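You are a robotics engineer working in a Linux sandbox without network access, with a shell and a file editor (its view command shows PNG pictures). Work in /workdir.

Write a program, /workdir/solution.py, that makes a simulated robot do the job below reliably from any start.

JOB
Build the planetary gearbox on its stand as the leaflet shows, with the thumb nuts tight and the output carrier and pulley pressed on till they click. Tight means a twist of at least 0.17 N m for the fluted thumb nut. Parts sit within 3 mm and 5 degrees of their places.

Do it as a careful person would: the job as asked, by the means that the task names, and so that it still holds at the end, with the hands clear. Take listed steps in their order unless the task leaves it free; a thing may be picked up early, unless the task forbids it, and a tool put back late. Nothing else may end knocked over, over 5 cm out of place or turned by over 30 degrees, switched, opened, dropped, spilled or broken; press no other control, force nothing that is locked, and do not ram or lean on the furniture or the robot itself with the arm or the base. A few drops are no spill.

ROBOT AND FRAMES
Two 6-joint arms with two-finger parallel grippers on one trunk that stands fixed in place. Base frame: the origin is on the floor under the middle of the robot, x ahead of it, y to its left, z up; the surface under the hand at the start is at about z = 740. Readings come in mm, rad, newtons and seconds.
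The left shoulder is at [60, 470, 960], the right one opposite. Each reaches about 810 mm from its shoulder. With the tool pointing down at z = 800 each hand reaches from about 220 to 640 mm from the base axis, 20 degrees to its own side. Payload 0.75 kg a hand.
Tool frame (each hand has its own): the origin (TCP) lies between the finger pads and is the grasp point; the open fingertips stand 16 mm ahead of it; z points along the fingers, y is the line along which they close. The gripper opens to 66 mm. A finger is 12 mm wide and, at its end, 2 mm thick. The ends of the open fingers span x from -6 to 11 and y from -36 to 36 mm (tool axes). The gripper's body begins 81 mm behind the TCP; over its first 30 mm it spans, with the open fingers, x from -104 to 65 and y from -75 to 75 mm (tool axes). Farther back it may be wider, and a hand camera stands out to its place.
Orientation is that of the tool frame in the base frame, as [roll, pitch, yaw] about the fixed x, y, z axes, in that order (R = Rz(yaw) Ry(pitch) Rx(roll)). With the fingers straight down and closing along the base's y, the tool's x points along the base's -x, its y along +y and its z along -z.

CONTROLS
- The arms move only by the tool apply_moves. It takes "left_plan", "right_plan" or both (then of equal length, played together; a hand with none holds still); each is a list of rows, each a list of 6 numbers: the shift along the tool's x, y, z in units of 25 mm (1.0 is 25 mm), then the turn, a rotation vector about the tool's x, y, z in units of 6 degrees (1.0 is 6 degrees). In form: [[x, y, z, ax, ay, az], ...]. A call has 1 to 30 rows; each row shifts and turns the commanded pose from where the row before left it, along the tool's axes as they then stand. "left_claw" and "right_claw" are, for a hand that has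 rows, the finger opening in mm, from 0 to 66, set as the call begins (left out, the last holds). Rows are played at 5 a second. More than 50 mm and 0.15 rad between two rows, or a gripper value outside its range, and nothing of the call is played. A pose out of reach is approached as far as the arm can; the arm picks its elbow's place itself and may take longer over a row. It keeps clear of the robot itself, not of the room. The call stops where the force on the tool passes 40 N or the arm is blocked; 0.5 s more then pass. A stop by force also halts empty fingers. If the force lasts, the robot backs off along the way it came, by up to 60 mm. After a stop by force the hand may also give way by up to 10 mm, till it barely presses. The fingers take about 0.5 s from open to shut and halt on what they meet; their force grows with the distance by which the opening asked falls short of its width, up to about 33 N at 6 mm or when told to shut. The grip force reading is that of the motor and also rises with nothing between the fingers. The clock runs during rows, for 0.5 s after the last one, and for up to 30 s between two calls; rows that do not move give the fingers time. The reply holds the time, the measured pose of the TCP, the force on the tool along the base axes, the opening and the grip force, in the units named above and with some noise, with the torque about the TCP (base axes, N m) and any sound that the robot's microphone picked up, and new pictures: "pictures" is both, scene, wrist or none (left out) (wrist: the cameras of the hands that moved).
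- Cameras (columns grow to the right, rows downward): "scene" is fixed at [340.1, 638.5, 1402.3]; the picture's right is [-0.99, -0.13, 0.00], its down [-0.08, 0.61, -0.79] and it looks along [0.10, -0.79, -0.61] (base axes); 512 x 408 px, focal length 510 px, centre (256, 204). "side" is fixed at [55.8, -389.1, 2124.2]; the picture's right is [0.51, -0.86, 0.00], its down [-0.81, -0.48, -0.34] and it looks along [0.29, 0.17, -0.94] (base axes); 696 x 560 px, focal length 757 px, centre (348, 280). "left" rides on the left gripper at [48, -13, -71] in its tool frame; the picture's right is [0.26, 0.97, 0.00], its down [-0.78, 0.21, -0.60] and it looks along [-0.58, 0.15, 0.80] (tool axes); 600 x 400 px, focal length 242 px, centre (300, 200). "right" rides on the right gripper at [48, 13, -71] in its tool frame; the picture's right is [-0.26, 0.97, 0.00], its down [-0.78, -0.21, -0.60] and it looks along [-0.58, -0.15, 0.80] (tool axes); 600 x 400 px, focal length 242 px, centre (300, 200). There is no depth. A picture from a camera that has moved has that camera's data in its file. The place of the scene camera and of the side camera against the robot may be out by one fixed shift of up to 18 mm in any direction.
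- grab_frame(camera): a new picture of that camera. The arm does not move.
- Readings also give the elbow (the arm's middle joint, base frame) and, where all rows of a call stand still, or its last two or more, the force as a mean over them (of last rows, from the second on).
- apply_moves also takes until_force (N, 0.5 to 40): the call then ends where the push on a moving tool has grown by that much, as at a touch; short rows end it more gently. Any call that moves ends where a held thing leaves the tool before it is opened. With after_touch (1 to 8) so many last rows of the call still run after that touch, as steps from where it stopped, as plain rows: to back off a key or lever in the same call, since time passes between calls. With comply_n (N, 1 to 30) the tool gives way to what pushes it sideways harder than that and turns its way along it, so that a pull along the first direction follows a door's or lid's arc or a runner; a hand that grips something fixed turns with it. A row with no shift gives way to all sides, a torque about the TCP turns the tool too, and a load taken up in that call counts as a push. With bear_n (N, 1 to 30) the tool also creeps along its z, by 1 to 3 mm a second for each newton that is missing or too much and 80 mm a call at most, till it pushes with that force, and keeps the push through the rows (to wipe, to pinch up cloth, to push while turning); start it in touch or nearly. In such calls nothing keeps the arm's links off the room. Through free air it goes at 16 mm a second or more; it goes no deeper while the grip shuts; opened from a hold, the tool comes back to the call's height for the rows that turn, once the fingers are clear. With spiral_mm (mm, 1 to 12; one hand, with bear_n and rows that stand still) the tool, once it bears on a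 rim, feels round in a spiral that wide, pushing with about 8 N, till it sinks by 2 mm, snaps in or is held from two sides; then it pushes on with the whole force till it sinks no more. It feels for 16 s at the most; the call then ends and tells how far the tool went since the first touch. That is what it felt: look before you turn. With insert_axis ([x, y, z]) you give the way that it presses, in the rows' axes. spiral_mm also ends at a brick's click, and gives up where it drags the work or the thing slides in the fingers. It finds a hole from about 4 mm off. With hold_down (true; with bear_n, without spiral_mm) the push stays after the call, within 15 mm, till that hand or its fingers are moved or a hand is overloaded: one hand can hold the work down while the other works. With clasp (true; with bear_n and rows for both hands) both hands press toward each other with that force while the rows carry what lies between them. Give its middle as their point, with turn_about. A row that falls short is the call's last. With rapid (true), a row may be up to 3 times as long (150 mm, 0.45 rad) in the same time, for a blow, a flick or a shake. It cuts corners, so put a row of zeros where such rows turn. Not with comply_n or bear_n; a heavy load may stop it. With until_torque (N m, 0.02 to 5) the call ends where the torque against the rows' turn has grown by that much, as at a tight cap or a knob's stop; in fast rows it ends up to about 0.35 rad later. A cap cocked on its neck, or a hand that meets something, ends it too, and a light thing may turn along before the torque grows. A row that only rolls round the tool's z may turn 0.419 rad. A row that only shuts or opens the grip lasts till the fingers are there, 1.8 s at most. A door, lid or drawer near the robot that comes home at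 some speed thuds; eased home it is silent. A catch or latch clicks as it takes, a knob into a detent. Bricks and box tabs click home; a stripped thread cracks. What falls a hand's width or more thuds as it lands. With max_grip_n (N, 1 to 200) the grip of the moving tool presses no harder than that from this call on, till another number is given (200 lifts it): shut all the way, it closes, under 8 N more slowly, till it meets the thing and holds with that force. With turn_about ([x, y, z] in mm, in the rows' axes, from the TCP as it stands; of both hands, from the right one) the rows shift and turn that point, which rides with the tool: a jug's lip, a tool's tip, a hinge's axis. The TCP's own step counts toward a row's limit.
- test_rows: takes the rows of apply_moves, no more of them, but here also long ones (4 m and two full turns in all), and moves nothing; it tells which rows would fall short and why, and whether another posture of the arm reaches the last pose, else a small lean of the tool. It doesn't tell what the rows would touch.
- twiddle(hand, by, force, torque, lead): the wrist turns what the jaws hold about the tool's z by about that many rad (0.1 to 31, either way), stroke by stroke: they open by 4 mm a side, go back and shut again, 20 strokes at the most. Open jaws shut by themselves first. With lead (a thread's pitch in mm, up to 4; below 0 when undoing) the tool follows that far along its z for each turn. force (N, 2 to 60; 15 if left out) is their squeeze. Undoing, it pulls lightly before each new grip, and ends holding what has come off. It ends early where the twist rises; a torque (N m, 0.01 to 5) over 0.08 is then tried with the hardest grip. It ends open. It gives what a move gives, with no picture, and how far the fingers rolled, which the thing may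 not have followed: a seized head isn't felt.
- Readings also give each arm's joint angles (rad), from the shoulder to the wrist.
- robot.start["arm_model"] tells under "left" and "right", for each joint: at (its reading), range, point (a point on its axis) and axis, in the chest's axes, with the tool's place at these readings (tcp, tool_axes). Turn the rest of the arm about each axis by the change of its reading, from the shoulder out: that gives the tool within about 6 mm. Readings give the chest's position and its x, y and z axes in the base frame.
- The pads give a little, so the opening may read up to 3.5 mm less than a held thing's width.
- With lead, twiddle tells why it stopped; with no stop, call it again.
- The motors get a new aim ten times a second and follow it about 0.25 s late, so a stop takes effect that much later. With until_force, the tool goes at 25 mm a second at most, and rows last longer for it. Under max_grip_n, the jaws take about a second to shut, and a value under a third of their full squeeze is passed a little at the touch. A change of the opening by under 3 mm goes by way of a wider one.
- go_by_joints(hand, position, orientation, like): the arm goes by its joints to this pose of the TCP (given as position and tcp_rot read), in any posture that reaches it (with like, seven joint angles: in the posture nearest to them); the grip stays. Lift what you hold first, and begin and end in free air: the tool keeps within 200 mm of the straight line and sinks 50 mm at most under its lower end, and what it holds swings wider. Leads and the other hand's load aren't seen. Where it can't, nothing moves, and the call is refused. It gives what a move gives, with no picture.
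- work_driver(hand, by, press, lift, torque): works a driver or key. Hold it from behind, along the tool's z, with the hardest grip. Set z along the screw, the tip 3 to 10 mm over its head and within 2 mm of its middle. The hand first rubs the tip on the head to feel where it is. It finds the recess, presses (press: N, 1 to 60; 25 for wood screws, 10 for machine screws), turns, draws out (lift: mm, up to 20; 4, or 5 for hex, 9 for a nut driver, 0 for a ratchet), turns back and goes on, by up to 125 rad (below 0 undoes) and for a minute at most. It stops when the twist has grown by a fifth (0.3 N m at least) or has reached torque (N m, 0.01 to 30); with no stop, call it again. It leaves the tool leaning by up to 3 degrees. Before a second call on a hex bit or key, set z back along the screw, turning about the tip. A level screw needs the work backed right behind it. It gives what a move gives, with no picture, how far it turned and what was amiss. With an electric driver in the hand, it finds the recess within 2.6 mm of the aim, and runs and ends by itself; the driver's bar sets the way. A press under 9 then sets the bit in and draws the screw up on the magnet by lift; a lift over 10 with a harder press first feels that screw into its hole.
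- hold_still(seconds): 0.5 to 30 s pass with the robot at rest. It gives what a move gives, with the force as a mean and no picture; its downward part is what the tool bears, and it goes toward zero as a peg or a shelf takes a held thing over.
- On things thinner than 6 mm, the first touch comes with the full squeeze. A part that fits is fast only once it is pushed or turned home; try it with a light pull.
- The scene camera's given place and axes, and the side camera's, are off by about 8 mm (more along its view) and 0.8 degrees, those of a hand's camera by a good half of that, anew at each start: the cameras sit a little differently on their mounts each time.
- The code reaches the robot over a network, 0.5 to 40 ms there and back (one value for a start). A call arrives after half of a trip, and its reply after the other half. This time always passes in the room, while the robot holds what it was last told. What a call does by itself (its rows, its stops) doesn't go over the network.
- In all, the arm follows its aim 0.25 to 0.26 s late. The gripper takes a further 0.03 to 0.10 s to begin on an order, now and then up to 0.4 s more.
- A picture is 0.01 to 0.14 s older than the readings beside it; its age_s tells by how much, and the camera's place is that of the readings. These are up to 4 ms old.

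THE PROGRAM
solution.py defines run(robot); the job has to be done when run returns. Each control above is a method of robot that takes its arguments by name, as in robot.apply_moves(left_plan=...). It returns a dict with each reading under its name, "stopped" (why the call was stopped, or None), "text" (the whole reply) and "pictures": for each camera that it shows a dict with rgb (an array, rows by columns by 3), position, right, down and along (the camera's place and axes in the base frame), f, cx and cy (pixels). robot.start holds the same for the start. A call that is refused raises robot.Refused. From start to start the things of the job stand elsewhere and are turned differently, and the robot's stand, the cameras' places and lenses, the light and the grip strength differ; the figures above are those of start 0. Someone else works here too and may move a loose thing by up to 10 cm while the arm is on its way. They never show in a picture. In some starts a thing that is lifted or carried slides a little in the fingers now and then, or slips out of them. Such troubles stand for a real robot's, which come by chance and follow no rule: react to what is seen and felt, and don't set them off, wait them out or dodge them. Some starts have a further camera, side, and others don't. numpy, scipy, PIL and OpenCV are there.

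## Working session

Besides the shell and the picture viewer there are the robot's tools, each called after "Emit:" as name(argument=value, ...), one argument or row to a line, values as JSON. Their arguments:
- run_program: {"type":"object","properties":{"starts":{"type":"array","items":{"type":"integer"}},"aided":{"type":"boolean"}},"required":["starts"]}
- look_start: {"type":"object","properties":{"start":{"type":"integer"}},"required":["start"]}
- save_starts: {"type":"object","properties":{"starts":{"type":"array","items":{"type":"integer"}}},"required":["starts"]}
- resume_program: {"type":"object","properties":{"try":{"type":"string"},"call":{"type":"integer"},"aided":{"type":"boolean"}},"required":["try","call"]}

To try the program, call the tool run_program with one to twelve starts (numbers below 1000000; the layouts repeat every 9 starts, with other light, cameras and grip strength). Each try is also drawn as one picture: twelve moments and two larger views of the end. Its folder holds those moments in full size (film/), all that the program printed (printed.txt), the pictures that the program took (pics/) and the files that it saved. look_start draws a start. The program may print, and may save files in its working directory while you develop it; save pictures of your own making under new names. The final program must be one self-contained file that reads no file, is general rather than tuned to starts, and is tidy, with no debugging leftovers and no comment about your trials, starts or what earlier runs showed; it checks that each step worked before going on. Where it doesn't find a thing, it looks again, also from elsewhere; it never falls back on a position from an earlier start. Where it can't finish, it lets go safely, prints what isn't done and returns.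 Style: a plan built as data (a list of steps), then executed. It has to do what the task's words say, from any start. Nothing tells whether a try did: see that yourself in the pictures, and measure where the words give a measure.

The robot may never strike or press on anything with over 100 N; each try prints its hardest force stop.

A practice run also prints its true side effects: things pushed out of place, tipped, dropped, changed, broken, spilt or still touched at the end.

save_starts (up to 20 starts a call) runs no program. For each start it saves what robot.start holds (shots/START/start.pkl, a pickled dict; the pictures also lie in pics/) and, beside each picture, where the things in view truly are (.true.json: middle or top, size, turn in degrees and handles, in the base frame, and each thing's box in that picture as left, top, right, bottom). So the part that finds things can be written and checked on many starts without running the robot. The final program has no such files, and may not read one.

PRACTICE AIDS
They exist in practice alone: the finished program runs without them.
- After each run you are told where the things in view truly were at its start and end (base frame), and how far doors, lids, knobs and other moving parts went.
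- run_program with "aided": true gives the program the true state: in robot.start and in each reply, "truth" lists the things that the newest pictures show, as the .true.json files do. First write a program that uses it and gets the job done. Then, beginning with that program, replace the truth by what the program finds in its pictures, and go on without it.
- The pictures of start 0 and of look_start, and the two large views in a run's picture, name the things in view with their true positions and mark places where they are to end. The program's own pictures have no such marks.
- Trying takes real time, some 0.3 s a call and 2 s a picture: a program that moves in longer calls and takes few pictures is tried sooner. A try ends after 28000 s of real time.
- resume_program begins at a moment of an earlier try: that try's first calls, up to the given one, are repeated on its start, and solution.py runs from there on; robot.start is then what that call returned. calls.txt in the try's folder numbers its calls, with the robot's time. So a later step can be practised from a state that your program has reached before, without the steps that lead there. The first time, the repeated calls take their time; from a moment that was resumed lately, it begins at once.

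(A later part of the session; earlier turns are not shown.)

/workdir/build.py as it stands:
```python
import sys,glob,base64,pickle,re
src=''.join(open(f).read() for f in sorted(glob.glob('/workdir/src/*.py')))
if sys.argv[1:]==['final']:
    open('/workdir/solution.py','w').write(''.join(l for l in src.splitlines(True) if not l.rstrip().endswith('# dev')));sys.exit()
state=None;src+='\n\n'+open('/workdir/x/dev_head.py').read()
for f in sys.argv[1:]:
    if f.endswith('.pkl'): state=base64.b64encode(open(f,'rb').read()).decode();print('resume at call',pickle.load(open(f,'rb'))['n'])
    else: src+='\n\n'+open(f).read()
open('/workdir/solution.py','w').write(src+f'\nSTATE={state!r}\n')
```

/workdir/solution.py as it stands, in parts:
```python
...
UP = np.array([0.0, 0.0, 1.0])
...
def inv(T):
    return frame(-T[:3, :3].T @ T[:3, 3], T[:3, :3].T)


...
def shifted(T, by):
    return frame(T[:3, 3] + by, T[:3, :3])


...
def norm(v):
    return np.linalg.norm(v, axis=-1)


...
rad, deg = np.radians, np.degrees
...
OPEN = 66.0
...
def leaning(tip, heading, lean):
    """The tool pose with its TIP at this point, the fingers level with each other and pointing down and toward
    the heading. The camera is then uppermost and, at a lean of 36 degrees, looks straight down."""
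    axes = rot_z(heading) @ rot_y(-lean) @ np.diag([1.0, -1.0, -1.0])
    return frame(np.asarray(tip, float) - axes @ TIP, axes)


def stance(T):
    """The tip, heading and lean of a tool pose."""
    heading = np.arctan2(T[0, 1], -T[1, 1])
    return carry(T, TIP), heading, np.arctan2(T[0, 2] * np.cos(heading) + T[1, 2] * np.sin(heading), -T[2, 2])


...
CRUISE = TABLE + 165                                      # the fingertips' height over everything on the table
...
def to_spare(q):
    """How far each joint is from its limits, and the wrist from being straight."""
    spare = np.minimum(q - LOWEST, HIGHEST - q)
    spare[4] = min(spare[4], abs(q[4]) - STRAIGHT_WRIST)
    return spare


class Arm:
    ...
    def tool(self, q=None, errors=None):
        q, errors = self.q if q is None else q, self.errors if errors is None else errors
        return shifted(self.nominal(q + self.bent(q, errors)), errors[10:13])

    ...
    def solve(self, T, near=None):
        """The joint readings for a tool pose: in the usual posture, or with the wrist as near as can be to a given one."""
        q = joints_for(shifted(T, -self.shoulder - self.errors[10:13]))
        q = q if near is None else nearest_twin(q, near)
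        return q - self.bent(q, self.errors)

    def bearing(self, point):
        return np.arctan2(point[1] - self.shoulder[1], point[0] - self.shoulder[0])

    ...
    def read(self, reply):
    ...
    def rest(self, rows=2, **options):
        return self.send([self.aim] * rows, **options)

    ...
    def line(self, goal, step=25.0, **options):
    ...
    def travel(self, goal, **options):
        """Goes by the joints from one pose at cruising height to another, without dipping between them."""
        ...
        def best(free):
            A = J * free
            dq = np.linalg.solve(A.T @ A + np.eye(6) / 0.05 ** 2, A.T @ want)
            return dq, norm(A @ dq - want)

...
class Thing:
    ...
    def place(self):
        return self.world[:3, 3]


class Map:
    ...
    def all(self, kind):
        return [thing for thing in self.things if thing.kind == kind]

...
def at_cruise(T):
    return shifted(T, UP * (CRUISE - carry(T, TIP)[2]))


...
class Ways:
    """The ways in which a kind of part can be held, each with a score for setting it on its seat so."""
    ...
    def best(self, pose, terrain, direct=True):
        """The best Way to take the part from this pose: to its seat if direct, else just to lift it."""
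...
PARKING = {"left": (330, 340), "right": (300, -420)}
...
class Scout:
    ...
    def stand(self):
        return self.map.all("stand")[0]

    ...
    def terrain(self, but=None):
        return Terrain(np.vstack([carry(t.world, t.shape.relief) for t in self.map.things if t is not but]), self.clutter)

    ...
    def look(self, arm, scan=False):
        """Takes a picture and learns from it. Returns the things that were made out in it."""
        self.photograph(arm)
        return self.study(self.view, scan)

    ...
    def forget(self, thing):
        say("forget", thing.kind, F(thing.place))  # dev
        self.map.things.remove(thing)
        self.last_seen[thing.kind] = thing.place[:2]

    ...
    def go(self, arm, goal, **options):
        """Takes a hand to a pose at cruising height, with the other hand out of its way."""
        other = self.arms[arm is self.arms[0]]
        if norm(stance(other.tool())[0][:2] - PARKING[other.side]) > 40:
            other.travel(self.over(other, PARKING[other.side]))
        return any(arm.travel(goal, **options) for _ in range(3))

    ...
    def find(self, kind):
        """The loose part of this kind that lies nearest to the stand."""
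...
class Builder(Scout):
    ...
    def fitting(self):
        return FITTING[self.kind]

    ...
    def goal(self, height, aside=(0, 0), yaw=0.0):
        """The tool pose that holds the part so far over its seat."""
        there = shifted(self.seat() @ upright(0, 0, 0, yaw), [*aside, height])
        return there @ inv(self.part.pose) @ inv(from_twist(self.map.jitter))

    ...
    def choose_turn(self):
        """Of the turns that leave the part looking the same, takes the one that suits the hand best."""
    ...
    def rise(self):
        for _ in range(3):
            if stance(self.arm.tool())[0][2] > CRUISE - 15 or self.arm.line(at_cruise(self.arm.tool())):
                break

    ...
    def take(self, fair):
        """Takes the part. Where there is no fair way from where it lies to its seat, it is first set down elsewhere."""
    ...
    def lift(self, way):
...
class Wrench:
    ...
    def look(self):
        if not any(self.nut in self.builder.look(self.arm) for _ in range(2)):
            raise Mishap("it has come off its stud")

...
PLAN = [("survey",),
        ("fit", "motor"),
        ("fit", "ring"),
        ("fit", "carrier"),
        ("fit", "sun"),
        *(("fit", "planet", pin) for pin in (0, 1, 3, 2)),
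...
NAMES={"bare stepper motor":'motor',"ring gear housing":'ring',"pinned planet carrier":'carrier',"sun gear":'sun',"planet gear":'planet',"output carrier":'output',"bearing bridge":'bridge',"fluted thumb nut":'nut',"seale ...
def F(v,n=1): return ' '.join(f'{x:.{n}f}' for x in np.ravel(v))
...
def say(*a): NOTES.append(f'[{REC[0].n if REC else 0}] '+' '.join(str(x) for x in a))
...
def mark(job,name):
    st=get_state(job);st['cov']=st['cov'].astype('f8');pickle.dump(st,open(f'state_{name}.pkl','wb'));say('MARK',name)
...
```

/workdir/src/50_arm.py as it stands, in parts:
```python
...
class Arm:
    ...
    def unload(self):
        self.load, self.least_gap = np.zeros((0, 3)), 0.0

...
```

```bash
cd /workdir; ls v x runs | head -200; cat v/pics.py v/t2.py v/drops.py v/tr.py v/ed.py notes.sh v/nt.sh; cat x/m.py
```

```text
runs:
002_start1
003_start0
004_start0
005_start0
006_start0
007_start1
008_start1
009_start0
010_start0
011_start0
012_start0
013_start0
014_start1
014_start2
014_start3
014_start4
014_start5
014_start6
014_start7
014_start8
015_start1
016_start1
017_start1
018_start1
019_start1
019_start9
020_start1
020_start9
021_start1
022_start1
023_start1
024_start1
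025_start1
026_start1
027_start1
028_start2
028_start3
028_start4
028_start9
029_start2
029_start4
029_start9
030_start2
030_start4
030_start5
030_start9
031_start2
031_start4
031_start5
031_start6
031_start7
031_start9
032_start6
033_start6
034_start18
034_start19
034_start20
034_start21
034_start22
034_start23
034_start24
034_start25
034_start26

v:
a.png
a.py
b.png
b.py
drops.py
e1.py
e2.py
e3.py
e4.py
e5.py
ed.py
nt.sh
pics.py
scenes.png
sides.png
src_031
t1.py
t2.py
tr.py
tr2.py

x:
dev_head.py
exp.py
m.py
m1.py
s1.py
seq.py
survey.py
tiny.py
import sys
exec(open('dev.py').read())
def picfiles(d,off=0):
    L=pickle.load(open(f'{d}/log.pkl','rb'))
    fs=sorted((f for f in glob.glob(d+'/pics/*.png') if not os.path.basename(f).startswith('000_')),key=lambda f:int(os.path.basename(f).split('_')[0]))
    ns=[n+1+off for n,(k,kw,o) in enumerate(L) if 'pictures' in kw]
    return dict(zip(ns,fs)),L
def view_at(job,P,L,n):
    k,kw,o=L[n-1];h='left' if 'left_plan' in kw else 'right';a=job.arms[h=='right']
    o['pictures'][h]['rgb']=np.ascontiguousarray(cv2.imread(P[n])[...,::-1]);a.read(o);return View(a)
if __name__=='__main__':
    ims=[]
    for a in sys.argv[1:]:
        run,ns=a.split(':');d=sorted(glob.glob(f'runs/{run}*'))[-1];P,L=picfiles(d,int(os.environ.get('OFF',0)))
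        for n in ns.split(','):
            n=min(P,key=lambda m:abs(m-int(n)));im=gam(cv2.imread(P[n])[...,::-1]).copy();cv2.putText(im,f'{run} {n}',(5,20),0,.6,(255,0,255),2);ims.append(im)
    mont(ims,int(os.environ.get('C',3)),'v/a.png',float(os.environ.get('S',.85)))
from dev import *
exec(open('v/pics.py').read().split("if __name__")[0].split('\n',2)[2])
for run in ('034_start21','034_start19','034_start18'):
    job,L=load_job(run,'survey');P,L=picfiles(glob.glob(f'runs/{run}')[0]);V=[]
    for n in sorted(P)[1:10]:
        v=view_at(job,P,L,n);job.map.begin(v);V.append(v)
    print(run,[round(agreement(V,job.stand.shape,job.stand.pose@upright(0,0,0,rad(t))),2) for t in (0,90,180,270)])
# stroke heights
for d in sorted(glob.glob('runs/034*')):
    L=pickle.load(open(d+'/log.pkl','rb'));out={}
    for n in range(1,len(L)):
        k,kw,o=L[n]
        for h in('left','right'):
            if kw.get(h+'_claw')==20.0:
                z=[stance(frame(x[h+'_position'],Rotation.from_euler('xyz',x[h+'_tcp_rot']).as_matrix()))[0] for x in (L[n-1][2],o)]
                out.setdefault((h,int(round(z[0][1]/40))),[]).append(z[1]-z[0])
    print(d,{k:(len(v),F(np.percentile(np.array(v)[:,2],[5,50,95,100])),F(np.percentile(norm(np.array(v)[:,:2]),[50,95]))) for k,v in out.items() if len(v)>8})
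import sys
from dev import *
for d in sorted(glob.glob(f'runs/{sys.argv[1]}*')):
    L=pickle.load(open(f'{d}/log.pkl','rb'));held={'left':0,'right':0};notes=open(d+'/notes.txt').read().split('\n')
    picks=[(int(l.split()[0][1:-1]),l.split()[2]) for l in notes if ' PICK ' in l]
    for n,(k,kw,o) in enumerate(L,1):
        h='left' if 'left_plan' in kw else 'right';g=o[h+'_finger_gap']
        if h+'_claw' in kw: held[h]=(kw[h+'_claw']==0 and g>1.5);t0=o['clock']
        elif held[h] and (g<1.5 or 'left the tool' in (o['stopped'] or '')):
            held[h]=0;kind=[p for m,p in picks if m<=n][-1]
            tip=stance(frame(o[h+'_position'],Rotation.from_euler('xyz',o[h+'_tcp_rot']).as_matrix()))[0]
            after=[[(t['centre'],t['yaw'],t.get('tilt')) for t in oo.get('truth',[]) if NAMES.get(t['name'])==kind] for _,_,oo in L[n-1:n+12]]
            after=[a for a in after if a]
            print(d[5:],n,kind,'tip',F(tip,0),'grip',L[n-2][2][h+'_gripper_force'],'->',after[-1] if after else None)
import sys
exec(open('dev.py').read())
run,kind,a,b=sys.argv[1],sys.argv[2],int(sys.argv[3]),int(sys.argv[4])
d=sorted(glob.glob(f'runs/{run}*'))[-1];L=pickle.load(open(f'{d}/log.pkl','rb'))
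off=int(sys.argv[5]) if len(sys.argv)>5 else 0
for n in range(a,b+1):
    k,kw,o=L[n-1-off]
    h='left' if 'left_plan' in kw else 'right'
    t=[(t['centre'],t['yaw'],t.get('tilt')) for t in o.get('truth',[]) if NAMES.get(t['name'])==kind]
    T=frame(o[h+'_position'],Rotation.from_euler('xyz',o[h+'_tcp_rot']).as_matrix())
    tip,hd,ln=stance(T)
    print(n,h[0],len(kw.get(h+'_plan',[])),kw.get(h+'_claw'),'pic' if 'pictures' in kw else '',F(tip),F(deg([hd,ln])),'gap',o[h+'_finger_gap'],'F',F(o.get(h+'_mean force',o[h+'_contact_force'])),t,o.get('heard') or '')
def sub(f,a,b,n=1):
    s=open(f).read();assert s.count(a)>=1,(f,a);open(f,'w').write(s.replace(a,b,n))
def between(f,a,b,new):
    s=open(f).read();i=s.index(a);j=s.index(b,i);open(f,'w').write(s[:i]+new+s[j:])
#!/bin/bash
# notes.sh [run] : the notes of the newest (or given) run
d=$(ls -d /workdir/runs/${1}* | tail -1); echo $d; cat $d/notes.txt
#!/bin/bash
# nt.sh run a b : notes between two calls
awk -v a=$2 -v b=$3 '{n=substr($1,2)+0; if(n>=a&&n<=b)print}' $(ls -d /workdir/runs/${1}* | tail -1)/notes.txt | grep -Ev "${X:-zzzz}" | cut -c1-${W:-190}
def main(job): steps(job)
```

View /workdir/start0/pics/000_scene.png

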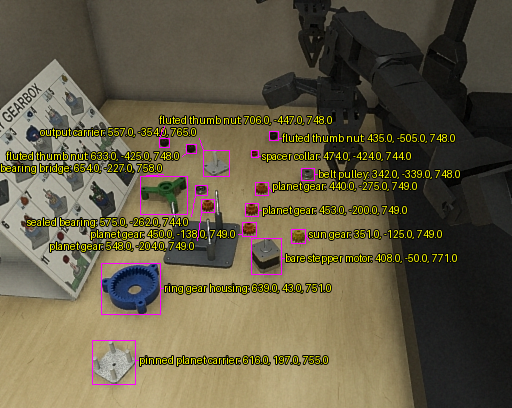

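```bash
cd /workdir && ./py v/drops.py 034; ./py v/drops.py 031; ./py v/drops.py 030; for s in 18 19 20 21 22 23 24 25 26; do echo $s $(grep -c "shifted?" runs/034_start$s/notes.txt) $(grep MISHAP runs/034_start$s/notes.txt | cut -c1-50 | head -8 | tr '\n' ';'); done; ls runs/034_start18 | head -50; cat runs/034_start20/printed.txt | tail -30
```

```text
034_start20 78 motor tip 586 -41 828 grip 32.9 -> [([561.0, -44.0, 781.0], -82.0, 62)]
034_start21 873 nut tip 531 -38 914 grip 32.4 -> [([640.0, -130.0, 748.0], 53.0, 0), ([723.0, -403.0, 748.0], -67.0, 0), ([533.0, -435.0, 748.0], -119.0, 0)]
034_start23 56 motor tip 586 -35 809 grip 32.8 -> [([585.0, -40.0, 777.0], -90.0, 0)]
034_start24 60 motor tip 531 43 972 grip 26.1 -> [([466.0, 22.0, 771.0], -115.0, 0)]
034_start24 84 ring tip 700 190 777 grip 26.4 -> [([690.0, 140.0, 751.0], -96.0, 0)]
034_start25 108 ring tip 672 205 908 grip 30.3 -> [([684.0, 216.0, 751.0], -87.0, 0)]
034_start25 239 sun tip 441 -136 900 grip 29.7 -> [([475.0, -158.0, 749.0], -143.0, 180)]
034_start25 542 nut tip 672 -322 900 grip 0.1 -> [([737.0, -401.0, 748.0], -117.0, 0), ([747.0, -304.0, 752.0], -48.0, 90), ([560.0, -394.0, 748.0], -100.0, 0)]
031_start2 1586 nut tip 561 -89 842 grip 31.2 -> [([560.0, 3.0, 839.0], -50.0, 0), ([375.0, -146.0, 747.0], -34.0, 180), ([635.0, -40.0, 839.0], -110.0, 0)]
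031_start2 1740 nut tip 563 -86 842 grip 30.8 -> [([560.0, 3.0, 839.0], -50.0, 0), ([375.0, -146.0, 747.0], -34.0, 180), ([635.0, -40.0, 839.0], -110.0, 0)]
031_start5 1673 nut tip 547 2 838 grip 32.7 -> [([699.0, -388.0, 748.0], -91.0, 0), ([635.0, -40.0, 839.0], -139.0, 0), ([216.0, 233.0, 747.0], -130.0, 180)]
18 1 [902] MISHAP it was not where it had been seen;
19 8 [276] MISHAP it was not where it had been seen;[346] MISHAP it can't be brought to its place as i;[346] MISHAP it can't be brought to its place as i;[981] MISHAP it has come off its stud;[1045] MISHAP it has come off its stud;[1367] MISHAP it was not where it had been seen;[1386] MISHAP it was not where it had been seen;[1406] MISHAP it was not where it had been seen;
20 1 [78] MISHAP it is not in the fingers;[90] MISHAP it was not where it had been seen;[95] MISHAP it was not where it had been seen;[100] MISHAP it was not where it had been seen;[105] MISHAP it was not where it had been seen;[110] MISHAP it was not where it had been seen;[115] MISHAP it was not where it had been seen;[120] MISHAP it was not where it had been seen;
21 3 [242] MISHAP it would not go in;[302] MISHAP it would not go in;[576] MISHAP it would not go in;[655] MISHAP it would not go in;[874] MISHAP it is not in the fingers;[885] MISHAP it was not where it had been seen;[890] MISHAP it was not where it had been seen;[895] MISHAP it was not where it had been seen;
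22 2 [1317] MISHAP it was not where it had been seen;[1369] MISHAP it did not stay where it was put;[1431] MISHAP it did not stay where it was put;[1479] MISHAP no hand can take it where it lies;
23 7 [56] MISHAP it is not in the fingers;[1577] MISHAP it was not where it had been seen;
24 11 [61] MISHAP it is not in the fingers;[84] MISHAP it is not in the fingers;[349] MISHAP it would not go in;[428] MISHAP it would not go in;[572] MISHAP it would not go in;[573] MISHAP it can't be brought to its place as i;[733] MISHAP it would not go in;[734] MISHAP it can't be brought to its place as i;
25 6 [87] MISHAP it was not where it had been seen;[113] MISHAP it is not in the fingers;[241] MISHAP it is not in the fingers;[543] MISHAP it is not in the fingers;[1541] MISHAP it was not where it had been seen;[1557] MISHAP it was not where it had been seen;
26 1 [881] MISHAP it was not where it had been seen;
calls.txt
film
film.png
log.pkl
notes.txt
pics
printed.txt
solution.py
state_bearing0_fit.pkl
state_bearing0_picked.pkl
state_bridge0_fit.pkl
state_bridge0_picked.pkl
state_carrier0_fit.pkl
state_carrier0_picked.pkl
state_collar0_fit.pkl
state_collar0_picked.pkl
state_inspect.pkl
state_motor0_fit.pkl
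state_motor0_picked.pkl
state_nut0_fit.pkl
state_nut0_picked.pkl
state_nut0_tighten.pkl
state_nut1_fit.pkl
state_nut1_picked.pkl
state_nut1_tighten.pkl
state_nut2_fit.pkl
state_nut2_mishap0.pkl
state_nut2_picked.pkl
state_nut2_tighten.pkl
state_output0_fit.pkl
state_output0_picked.pkl
state_planet0_fit.pkl
state_planet0_picked.pkl
state_planet1_fit.pkl
state_planet1_picked.pkl
state_planet2_fit.pkl
state_planet2_picked.pkl
state_planet3_fit.pkl
state_planet3_picked.pkl
state_pulley0_fit.pkl
state_pulley0_picked.pkl
state_ring0_fit.pkl
state_ring0_picked.pkl
state_sun0_fit.pkl
state_sun0_picked.pkl
state_survey.pkl
UNFINISHED the motor could not be fitted (it was not where it had been seen)
```

```bash
cd /workdir && python3 - <<'E'
import pickle
L=pickle.load(open('runs/034_start20/log.pkl','rb'))
for n in (70,75,76,77,78,79,80,81,82):
    k,kw,o=L[n-1]
    print(n,k,{a:(b if 'plan' not in a else len(b)) for a,b in kw.items()});print(o['text'][:900]);print()
E
```

```text
70 apply_moves {'right_plan': 3, 'right_claw': 0.0}
clock: 167.2
left_position: [316.9, 342.6, 923.1]
left_tcp_rot: [3.135, -0.763, 0.037]
left_contact_force: [0.6, -1.3, -0.6]
left_mean force: [0.61, -0.92, -0.44]
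left_torque: [0.02, -0.01, 0.01]
left_finger_gap: 8.8
left_gripper_force: 0.0
left_joint angles: [0.834, -0.365, 0.0, 2.641, -1.112, 0.625, -1.412]
left_elbow: [25.0, 507.9, 1260.7]
right_position: [465.1, 76.6, 795.4]
right_tcp_rot: [3.124, -0.799, 1.323]
right_contact_force: [-1.8, -1.5, 2.0]
right_mean force: [-1.11, -1.09, 1.11]
right_torque: [-0.12, 0.05, 0.06]
right_finger_gap: 4.4
right_gripper_force: 32.6
right_joint angles: [0.84, 0.991, 0.0, 1.065, 0.789, 0.466, 2.059]
right_elbow: [249.0, -259.0, 1073.9]
right joints allow a turn about the tool's z of: [0.873, -5.061]
chest position: [-0.1, -0.1, 960.1]
chest axes: [[1.0, 0.0, 0.0], [0.0, 1.0, 0.0], [0.0, 0.0, 1.0]]

75 apply_moves {'right_plan': 2, 'pictures': 'wrist'}
clock: 173.6
left_position: [316.8, 342.8, 923.2]
left_tcp_rot: [3.135, -0.763, 0.037]
left_contact_force: [1.3, 0.2, -1.0]
left_mean force: [0.59, -0.54, -0.37]
left_torque: [-0.01, 0.03, 0.04]
left_finger_gap: 8.8
left_gripper_force: 0.0
left_joint angles: [0.833, -0.367, 0.0, 2.641, -1.112, 0.625, -1.412]
left_elbow: [25.0, 507.9, 1260.7]
right_position: [582.7, -53.7, 905.9]
right_tcp_rot: [3.117, -0.78, 1.063]
right_contact_force: [5.5, 2.4, -4.2]
right_mean force: [5.05, 2.85, -4.07]
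right_torque: [-0.02, 0.09, -0.01]
right_finger_gap: 4.4
right_gripper_force: 32.6
right_joint angles: [0.583, 0.768, 0.0, 1.094, 0.548, 0.621, 2.328]
right_elbow: [270.0, -331.8, 1134.0]
right joints allow a turn about the tool's z of: [0.698, -5.411]
chest position: [-0.1, -0.1, 960.1]
chest axes: [[1.0, 0.0, -0.0001], [0.0, 1.0, 0.0], [0.0001, 0.0, 1.0]]

76 apply_moves {'right_plan': 2}
clock: 175.0
left_position: [316.8, 342.9, 923.2]
left_tcp_rot: [3.135, -0.763, 0.037]
left_contact_force: [1.4, -0.6, -1.5]
left_torque: [0.0, 0.0, 0.0]
left_finger_gap: 8.8
left_gripper_force: 0.1
left_joint angles: [0.833, -0.367, 0.0, 2.641, -1.112, 0.625, -1.412]
left_elbow: [25.0, 507.9, 1260.7]
right_position: [580.1, -51.9, 885.4]
right_tcp_rot: [3.116, -0.8, 1.066]
right_contact_force: [0.6, -0.4, -1.7]
right_torque: [-0.07, 0.03, 0.08]
right_finger_gap: 4.4
right_gripper_force: 32.8
right_joint angles: [0.585, 0.785, 0.0, 1.145, 0.63, 0.552, 2.239]
right_elbow: [272.0, -330.1, 1130.0]
right joints allow a turn about the tool's z of: [0.698, -5.236]
chest position: [-0.1, -0.1, 960.1]
chest axes: [[1.0, 0.0, -0.0001], [0.0, 1.0, 0.0], [0.0001, 0.0, 1.0]]

77 apply_moves {'right_plan': 2, 'pictures': 'wrist'}
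clock: 175.9
left_position: [316.8, 342.9, 923.2]
left_tcp_rot: [3.135, -0.763, 0.037]
left_contact_force: [0.3, -0.4, -0.2]
left_mean force: [0.45, -0.61, -0.37]
left_torque: [-0.05, -0.01, 0.02]
left_finger_gap: 8.8
left_gripper_force: 0.0
left_joint angles: [0.833, -0.367, 0.0, 2.641, -1.112, 0.625, -1.412]
left_elbow: [25.0, 507.9, 1260.7]
right_position: [579.9, -51.7, 885.0]
right_tcp_rot: [3.117, -0.801, 1.063]
right_contact_force: [1.3, -0.3, -1.1]
right_mean force: [0.76, 0.34, -1.59]
right_torque: [-0.11, 0.04, 0.04]
right_finger_gap: 4.4
right_gripper_force: 32.9
right_joint angles: [0.585, 0.785, 0.0, 1.145, 0.632, 0.55, 2.239]
right_elbow: [272.0, -330.1, 1130.0]
right joints allow a turn about the tool's z of: [0.698, -5.236]
chest position: [-0.1, -0.1, 960.1]
chest axes: [[1.0, 0.0, -0.0001], [0.0, 1.0, 0.0], [0.0001, 0.0, 1.0]]

78 apply_moves {'right_plan': 9}
clock: 178.3
left_position: [317.4, 342.9, 923.7]
left_tcp_rot: [3.131, -0.766, 0.042]
left_contact_force: [0.9, 0.8, 0.9]
left_torque: [0.06, -0.01, 0.07]
left_finger_gap: 8.8
left_gripper_force: 0.0
left_joint angles: [0.833, -0.367, 0.0, 2.641, -1.119, 0.625, -1.403]
left_elbow: [25.0, 507.9, 1260.7]
right_position: [579.5, -51.3, 838.6]
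right_tcp_rot: [3.112, -0.805, 1.07]
right_contact_force: [1.5, 0.5, -1.5]
right_torque: [0.02, -0.03, -0.1]
right_finger_gap: 0.0
right_gripper_force: 23.1
right_joint angles: [0.586, 0.859, 0.0, 1.175, 0.752, 0.468, 2.1]
right_elbow: [282.0, -323.0, 1110.9]
right joints allow a turn about the tool's z of: [0.873, -5.061]
chest position: [-0.1, -0.1, 960.1]
chest axes: [[1.0, 0.0, 0.0], [0.0, 1.0, 0.0], [0.0, 0.0, 1.0]]
stopped in row 8 (right hand): the held thing left the tool; the commanded pose is now the measured one

79 apply_moves {'right_plan': 2}
clock: 179.2
left_position: [317.3, 342.9, 923.7]
left_tcp_rot: [3.131, -0.766, 0.042]
left_contact_force: [0.3, -0.4, 0.2]
left_torque: [0.05, -0.01, 0.03]
left_finger_gap: 8.8
left_gripper_force: 0.0
left_joint angles: [0.833, -0.367, 0.0, 2.641, -1.119, 0.625, -1.403]
left_elbow: [25.0, 507.9, 1260.7]
right_position: [580.4, -48.9, 845.6]
right_tcp_rot: [3.115, -0.819, 1.068]
right_contact_force: [0.4, -0.2, -1.4]
right_torque: [-0.02, -0.07, -0.03]
right_finger_gap: 0.0
right_gripper_force: 23.3
right_joint angles: [0.586, 0.852, 0.0, 1.171, 0.766, 0.471, 2.091]
right_elbow: [281.1, -323.0, 1112.9]
right joints allow a turn about the tool's z of: [0.873, -5.061]
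chest position: [-0.1, -0.1, 960.1]
chest axes: [[1.0, 0.0, 0.0], [0.0, 1.0, 0.0], [0.0, 0.0, 1.0]]

80 apply_moves {'right_plan': 3, 'right_claw': 9.8}
clock: 180.5
left_position: [317.2, 342.9, 923.3]
left_tcp_rot: [3.131, -0.766, 0.042]
left_contact_force: [1.3, -0.2, 0.3]
left_mean force: [0.09, -0.46, 0.02]
left_torque: [0.04, -0.02, 0.03]
left_finger_gap: 8.8
left_gripper_force: 0.1
left_joint angles: [0.833, -0.367, 0.0, 2.642, -1.119, 0.625, -1.403]
left_elbow: [25.0, 507.9, 1260.7]
right_position: [581.4, -47.7, 848.5]
right_tcp_rot: [3.114, -0.831, 1.07]
right_contact_force: [2.4, 1.6, -1.5]
right_mean force: [1.78, 1.22, -1.84]
right_torque: [0.01, 0.09, 0.03]
right_finger_gap: 10.0
right_gripper_force: 0.1
right_joint angles: [0.586, 0.848, 0.0, 1.171, 0.787, 0.468, 2.073]
right_elbow: [280.0, -324.1, 1113.2]
right joints allow a turn about the tool's z of: [0.873, -5.061]
chest position: [-0.1, -0.1, 960.1]
chest axes: [[1.0, 0.0, 0.0], [0.0, 1.0, 0.0], [0.0, 0.0, 1.0]]

81 apply_moves {'right_plan': 4}
clock: 181.8
left_position: [317.1, 342.9, 923.3]
left_tcp_rot: [3.131, -0.766, 0.042]
left_contact_force: [0.3, -0.5, -0.5]
left_torque: [0.02, -0.03, 0.05]
left_finger_gap: 8.8
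left_gripper_force: 0.1
left_joint angles: [0.833, -0.367, 0.0, 2.642, -1.119, 0.625, -1.403]
left_elbow: [25.0, 507.9, 1260.7]
right_position: [580.9, -48.7, 871.9]
right_tcp_rot: [3.112, -0.831, 1.068]
right_contact_force: [0.0, 1.3, -1.7]
right_torque: [0.02, -0.06, -0.08]
right_finger_gap: 10.0
right_gripper_force: 0.1
right_joint angles: [0.586, 0.806, 0.0, 1.169, 0.726, 0.496, 2.142]
right_elbow: [275.0, -327.0, 1125.1]
right joints allow a turn about the tool's z of: [0.873, -5.236]
chest position: [-0.1, -0.1, 960.1]
chest axes: [[1.0, 0.0, 0.0], [0.0, 1.0, 0.0], [0.0, 0.0, 1.0]]

82 apply_moves {'right_plan': 2, 'pictures': 'wrist'}
clock: 182.7
left_position: [317.1, 342.9, 923.2]
left_tcp_rot: [3.131, -0.766, 0.042]
left_contact_force: [0.8, -0.2, -0.3]
left_mean force: [0.05, -0.27, -0.09]
left_torque: [0.01, -0.01, 0.0]
left_finger_gap: 8.8
left_gripper_force: 0.1
left_joint angles: [0.833, -0.367, 0.0, 2.642, -1.119, 0.623, -1.403]
left_elbow: [25.0, 507.9, 1260.7]
right_position: [581.0, -48.7, 872.4]
right_tcp_rot: [3.112, -0.831, 1.068]
right_contact_force: [1.2, 1.2, -1.7]
right_mean force: [0.98, 0.63, -1.99]
right_torque: [0.0, -0.03, -0.07]
right_finger_gap: 10.0
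right_gripper_force: 0.1
right_joint angles: [0.586, 0.806, 0.0, 1.169, 0.726, 0.496, 2.142]
right_elbow: [275.0, -328.0, 1125.1]
right joints allow a turn about the tool's z of: [0.873, -5.236]
chest position: [-0.1, -0.1, 960.1]
chest axes: [[1.0, 0.0, 0.0], [0.0, 1.0, 0.0], [0.0, 0.0, 1.0]]
```

```bash
cd /workdir
python3 - <<'E'
import pickle,numpy as np
K={}
for s in range(18):
    st=pickle.load(open(f'shots/{s}/start.pkl','rb'))
    K[s]=[round(v,1) for v in st['left_position']+st['right_position']]+[round(st['pictures']['left']['f'],1),round(st['pictures']['scene']['f'],1)]
    print(s,K[s],list(st['pictures']))
open('x/keys.py','w').write(f"KEYS={K!r}\ndef start_no(job):\n    st=job.arms[0].robot.start;k=np.r_[st['left_position'],st['right_position'],st['pictures']['left']['f'],st['pictures']['scene']['f']]\n    return min(KEYS,key=lambda s:norm(k-KEYS[s]))\n")
E
cat > x/collect.py <<'E'
STAGE={0:('motor',0),1:('ring',0),2:('carrier',0),3:('sun',0),4:('planet',1),5:('planet',2),6:('output',0),7:('bridge',0),8:('nut',0),9:('motor',0),10:('ring',0),11:('carrier',0)}
def stand_views(job,tag):
    for arm,way in zip(job.arms[::-1],(-1,1)):
        for back,aside,side in ((130,10,0),(50,50,0),(10,110,0)):
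            pose=job.over(arm,job.stand.place[:2]+[-back,way*aside],side)
            if pose is not None:
                job.go(arm,pose,claw=OPEN);job.look(arm);say('VIEW',tag)
    job.arms[0].travel(job.over(job.arms[0],PARKING['left']))
    job.arms[0].robot.grab_frame(camera='scene');say('SCENE',tag)
def drop(job,kind,number,rng,over,own):
    job.kind,job.number=kind,number
    job.part=job.find(kind)
    if own: job.take(0)
    else:
        w=Ways(job.arms,kind,shifted(job.stand.pose,UP*130),job.terrain(job.part));job.lift(w.best(job.part.pose,job.terrain(),direct=False))
    arm=job.arm;hold=inv(job.part.pose)
    if over:
        if own:
            job.choose_turn();entry=job.fitting.entry-job.fitting.seat;aside=rng.normal(size=2)*8
            job.go(arm,at_cruise(job.goal(entry,aside)))
            if rng.random()<.4: arm.line(job.goal(entry+(45 if kind=='motor' else 25),aside))
        else: job.go(arm,job.over(arm,job.stand.place[:2]+rng.normal(size=2)*20))
    else:
        tip,h,l=stance(arm.tool());spot=np.array([rng.uniform(380,480),rng.uniform(-60,-10)+(-200 if arm.side=='right' else 220)])
        T=leaning(np.r_[spot,CRUISE],arm.bearing(spot)+rad(30)+np.pi,-rad(rng.uniform(0,40)))
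        say('neg',F(to_spare(arm.solve(T)),2));job.go(arm,T)
    at=job.part.place[:2].copy();arm.unload();arm.rest(claw=OPEN);arm.rest(5);job.part.holder=None;job.forget(job.part);job.wanted=[]
    say('DROP',kind,over,F(at));job.rise();mark(job,f'drop{REC[0].n}_{kind}')
    if over: stand_views(job,kind)
    else:
        for back,aside,side in ((90,0,0),(60,50,1),(40,-50,0)):
            pose=job.over(arm,at+[-back,aside],side)
            if pose is not None: job.go(arm,pose,claw=OPEN);job.look(arm,scan=True);say('VIEW',kind)
    say('END',[(t['centre'],t['yaw'],t.get('tilt')) for o in REC[0].log[-1:] for t in o[2].get('truth',[]) if NAMES.get(t['name'])==kind])
def main(job):
    s=start_no(job);rng=np.random.default_rng(s);kind,number=STAGE[s];job.step=0
    for st in PLAN:
        if st[0]=='tighten': continue
        if st[0]=='fit' and (st[1],(st+(0,))[2])==(kind,number): break
        getattr(job,st[0])(*st[1:])
    stand_views(job,'ref')
    todo=[(kind,number,True,True)]
    late=s in(6,7,8)
    big=[k for k in('carrier','output','bridge','ring') if k!=kind and any(t.loose for t in job.map.all(k))]
    small=[k for k in('nut','bearing','collar','pulley','planet','sun') if any(t.loose for t in job.map.all(k))]
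    small=list(rng.permutation(small));big=list(rng.permutation(big))
    todo+=[(k,0,True,False) for k in small[:4 if late else 2]]+[(k,0,False,False) for k in small[4 if late else 2:][:2]+big[:2]]
    for k,n,over,own in todo:
        try: drop(job,str(k),n,rng,over,own)
        except (Mishap,Unfinished) as e: say('skip',k,e);job.arm.unload();job.arm.rest(claw=OPEN);job.rise()
E
./py build.py x/keys.py x/collect.py && python3 -c "import ast;ast.parse(open('solution.py').read())"
```

```text
0 [286.5, -18.7, 992.6, 347.0, -335.4, 1037.5, 241.8, 510.1] ['scene', 'right', 'left', 'side']
1 [351.6, -3.5, 992.2, 384.4, -403.5, 1084.7, 241.8, 497.2] ['scene', 'right', 'left', 'side']
2 [351.7, 18.8, 992.4, 339.1, -362.5, 1083.7, 241.8, 452.6] ['scene', 'right', 'left', 'side']
3 [288.1, -6.1, 1054.7, 309.8, -281.1, 1110.1, 241.8, 503.8] ['scene', 'right', 'left', 'side']
4 [287.6, -9.5, 992.8, 373.1, -321.0, 1106.1, 241.8, 438.7] ['scene', 'right', 'left', 'side']
5 [351.4, 16.9, 992.6, 290.9, -201.0, 1099.2, 241.8, 511.5] ['scene', 'right', 'left', 'side']
6 [346.2, 64.9, 993.2, 394.9, -359.7, 1112.2, 241.8, 481.6] ['scene', 'right', 'left', 'side']
7 [285.0, 44.4, 1065.4, 369.4, -329.7, 1088.6, 241.8, 512.2] ['scene', 'right', 'left', 'side']
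8 [352.3, 1.0, 992.4, 326.4, -261.6, 1117.4, 241.8, 400.6] ['scene', 'right', 'left', 'side']
9 [351.5, 8.9, 992.2, 340.0, -312.0, 1035.6, 241.8, 482.6] ['scene', 'right', 'left', 'side']
10 [352.4, -0.5, 992.3, 349.2, -372.7, 1093.8, 241.8, 515.8] ['scene', 'right', 'left', 'side']
11 [287.4, -10.8, 992.4, 360.1, -305.4, 1060.0, 241.8, 560.5] ['scene', 'right', 'left', 'side']
12 [350.3, 36.7, 1013.6, 388.1, -336.1, 1040.8, 241.8, 445.7] ['scene', 'right', 'left', 'side']
13 [352.5, 2.0, 992.6, 332.7, -309.6, 1089.7, 241.8, 470.0] ['scene', 'right', 'left', 'side']
14 [287.5, 20.6, 1066.1, 360.8, -353.9, 1092.5, 241.8, 463.5] ['scene', 'right', 'left', 'side']
15 [282.9, 56.3, 1048.5, 434.1, -406.5, 1071.1, 241.8, 471.3] ['scene', 'right', 'left', 'side']
16 [351.5, 16.2, 992.3, 443.2, -369.1, 1018.9, 241.8, 426.8] ['scene', 'right', 'left', 'side']
17 [351.8, 19.0, 992.6, 297.4, -294.4, 1123.5, 241.8, 508.5] ['scene', 'right', 'left', 'side']
```

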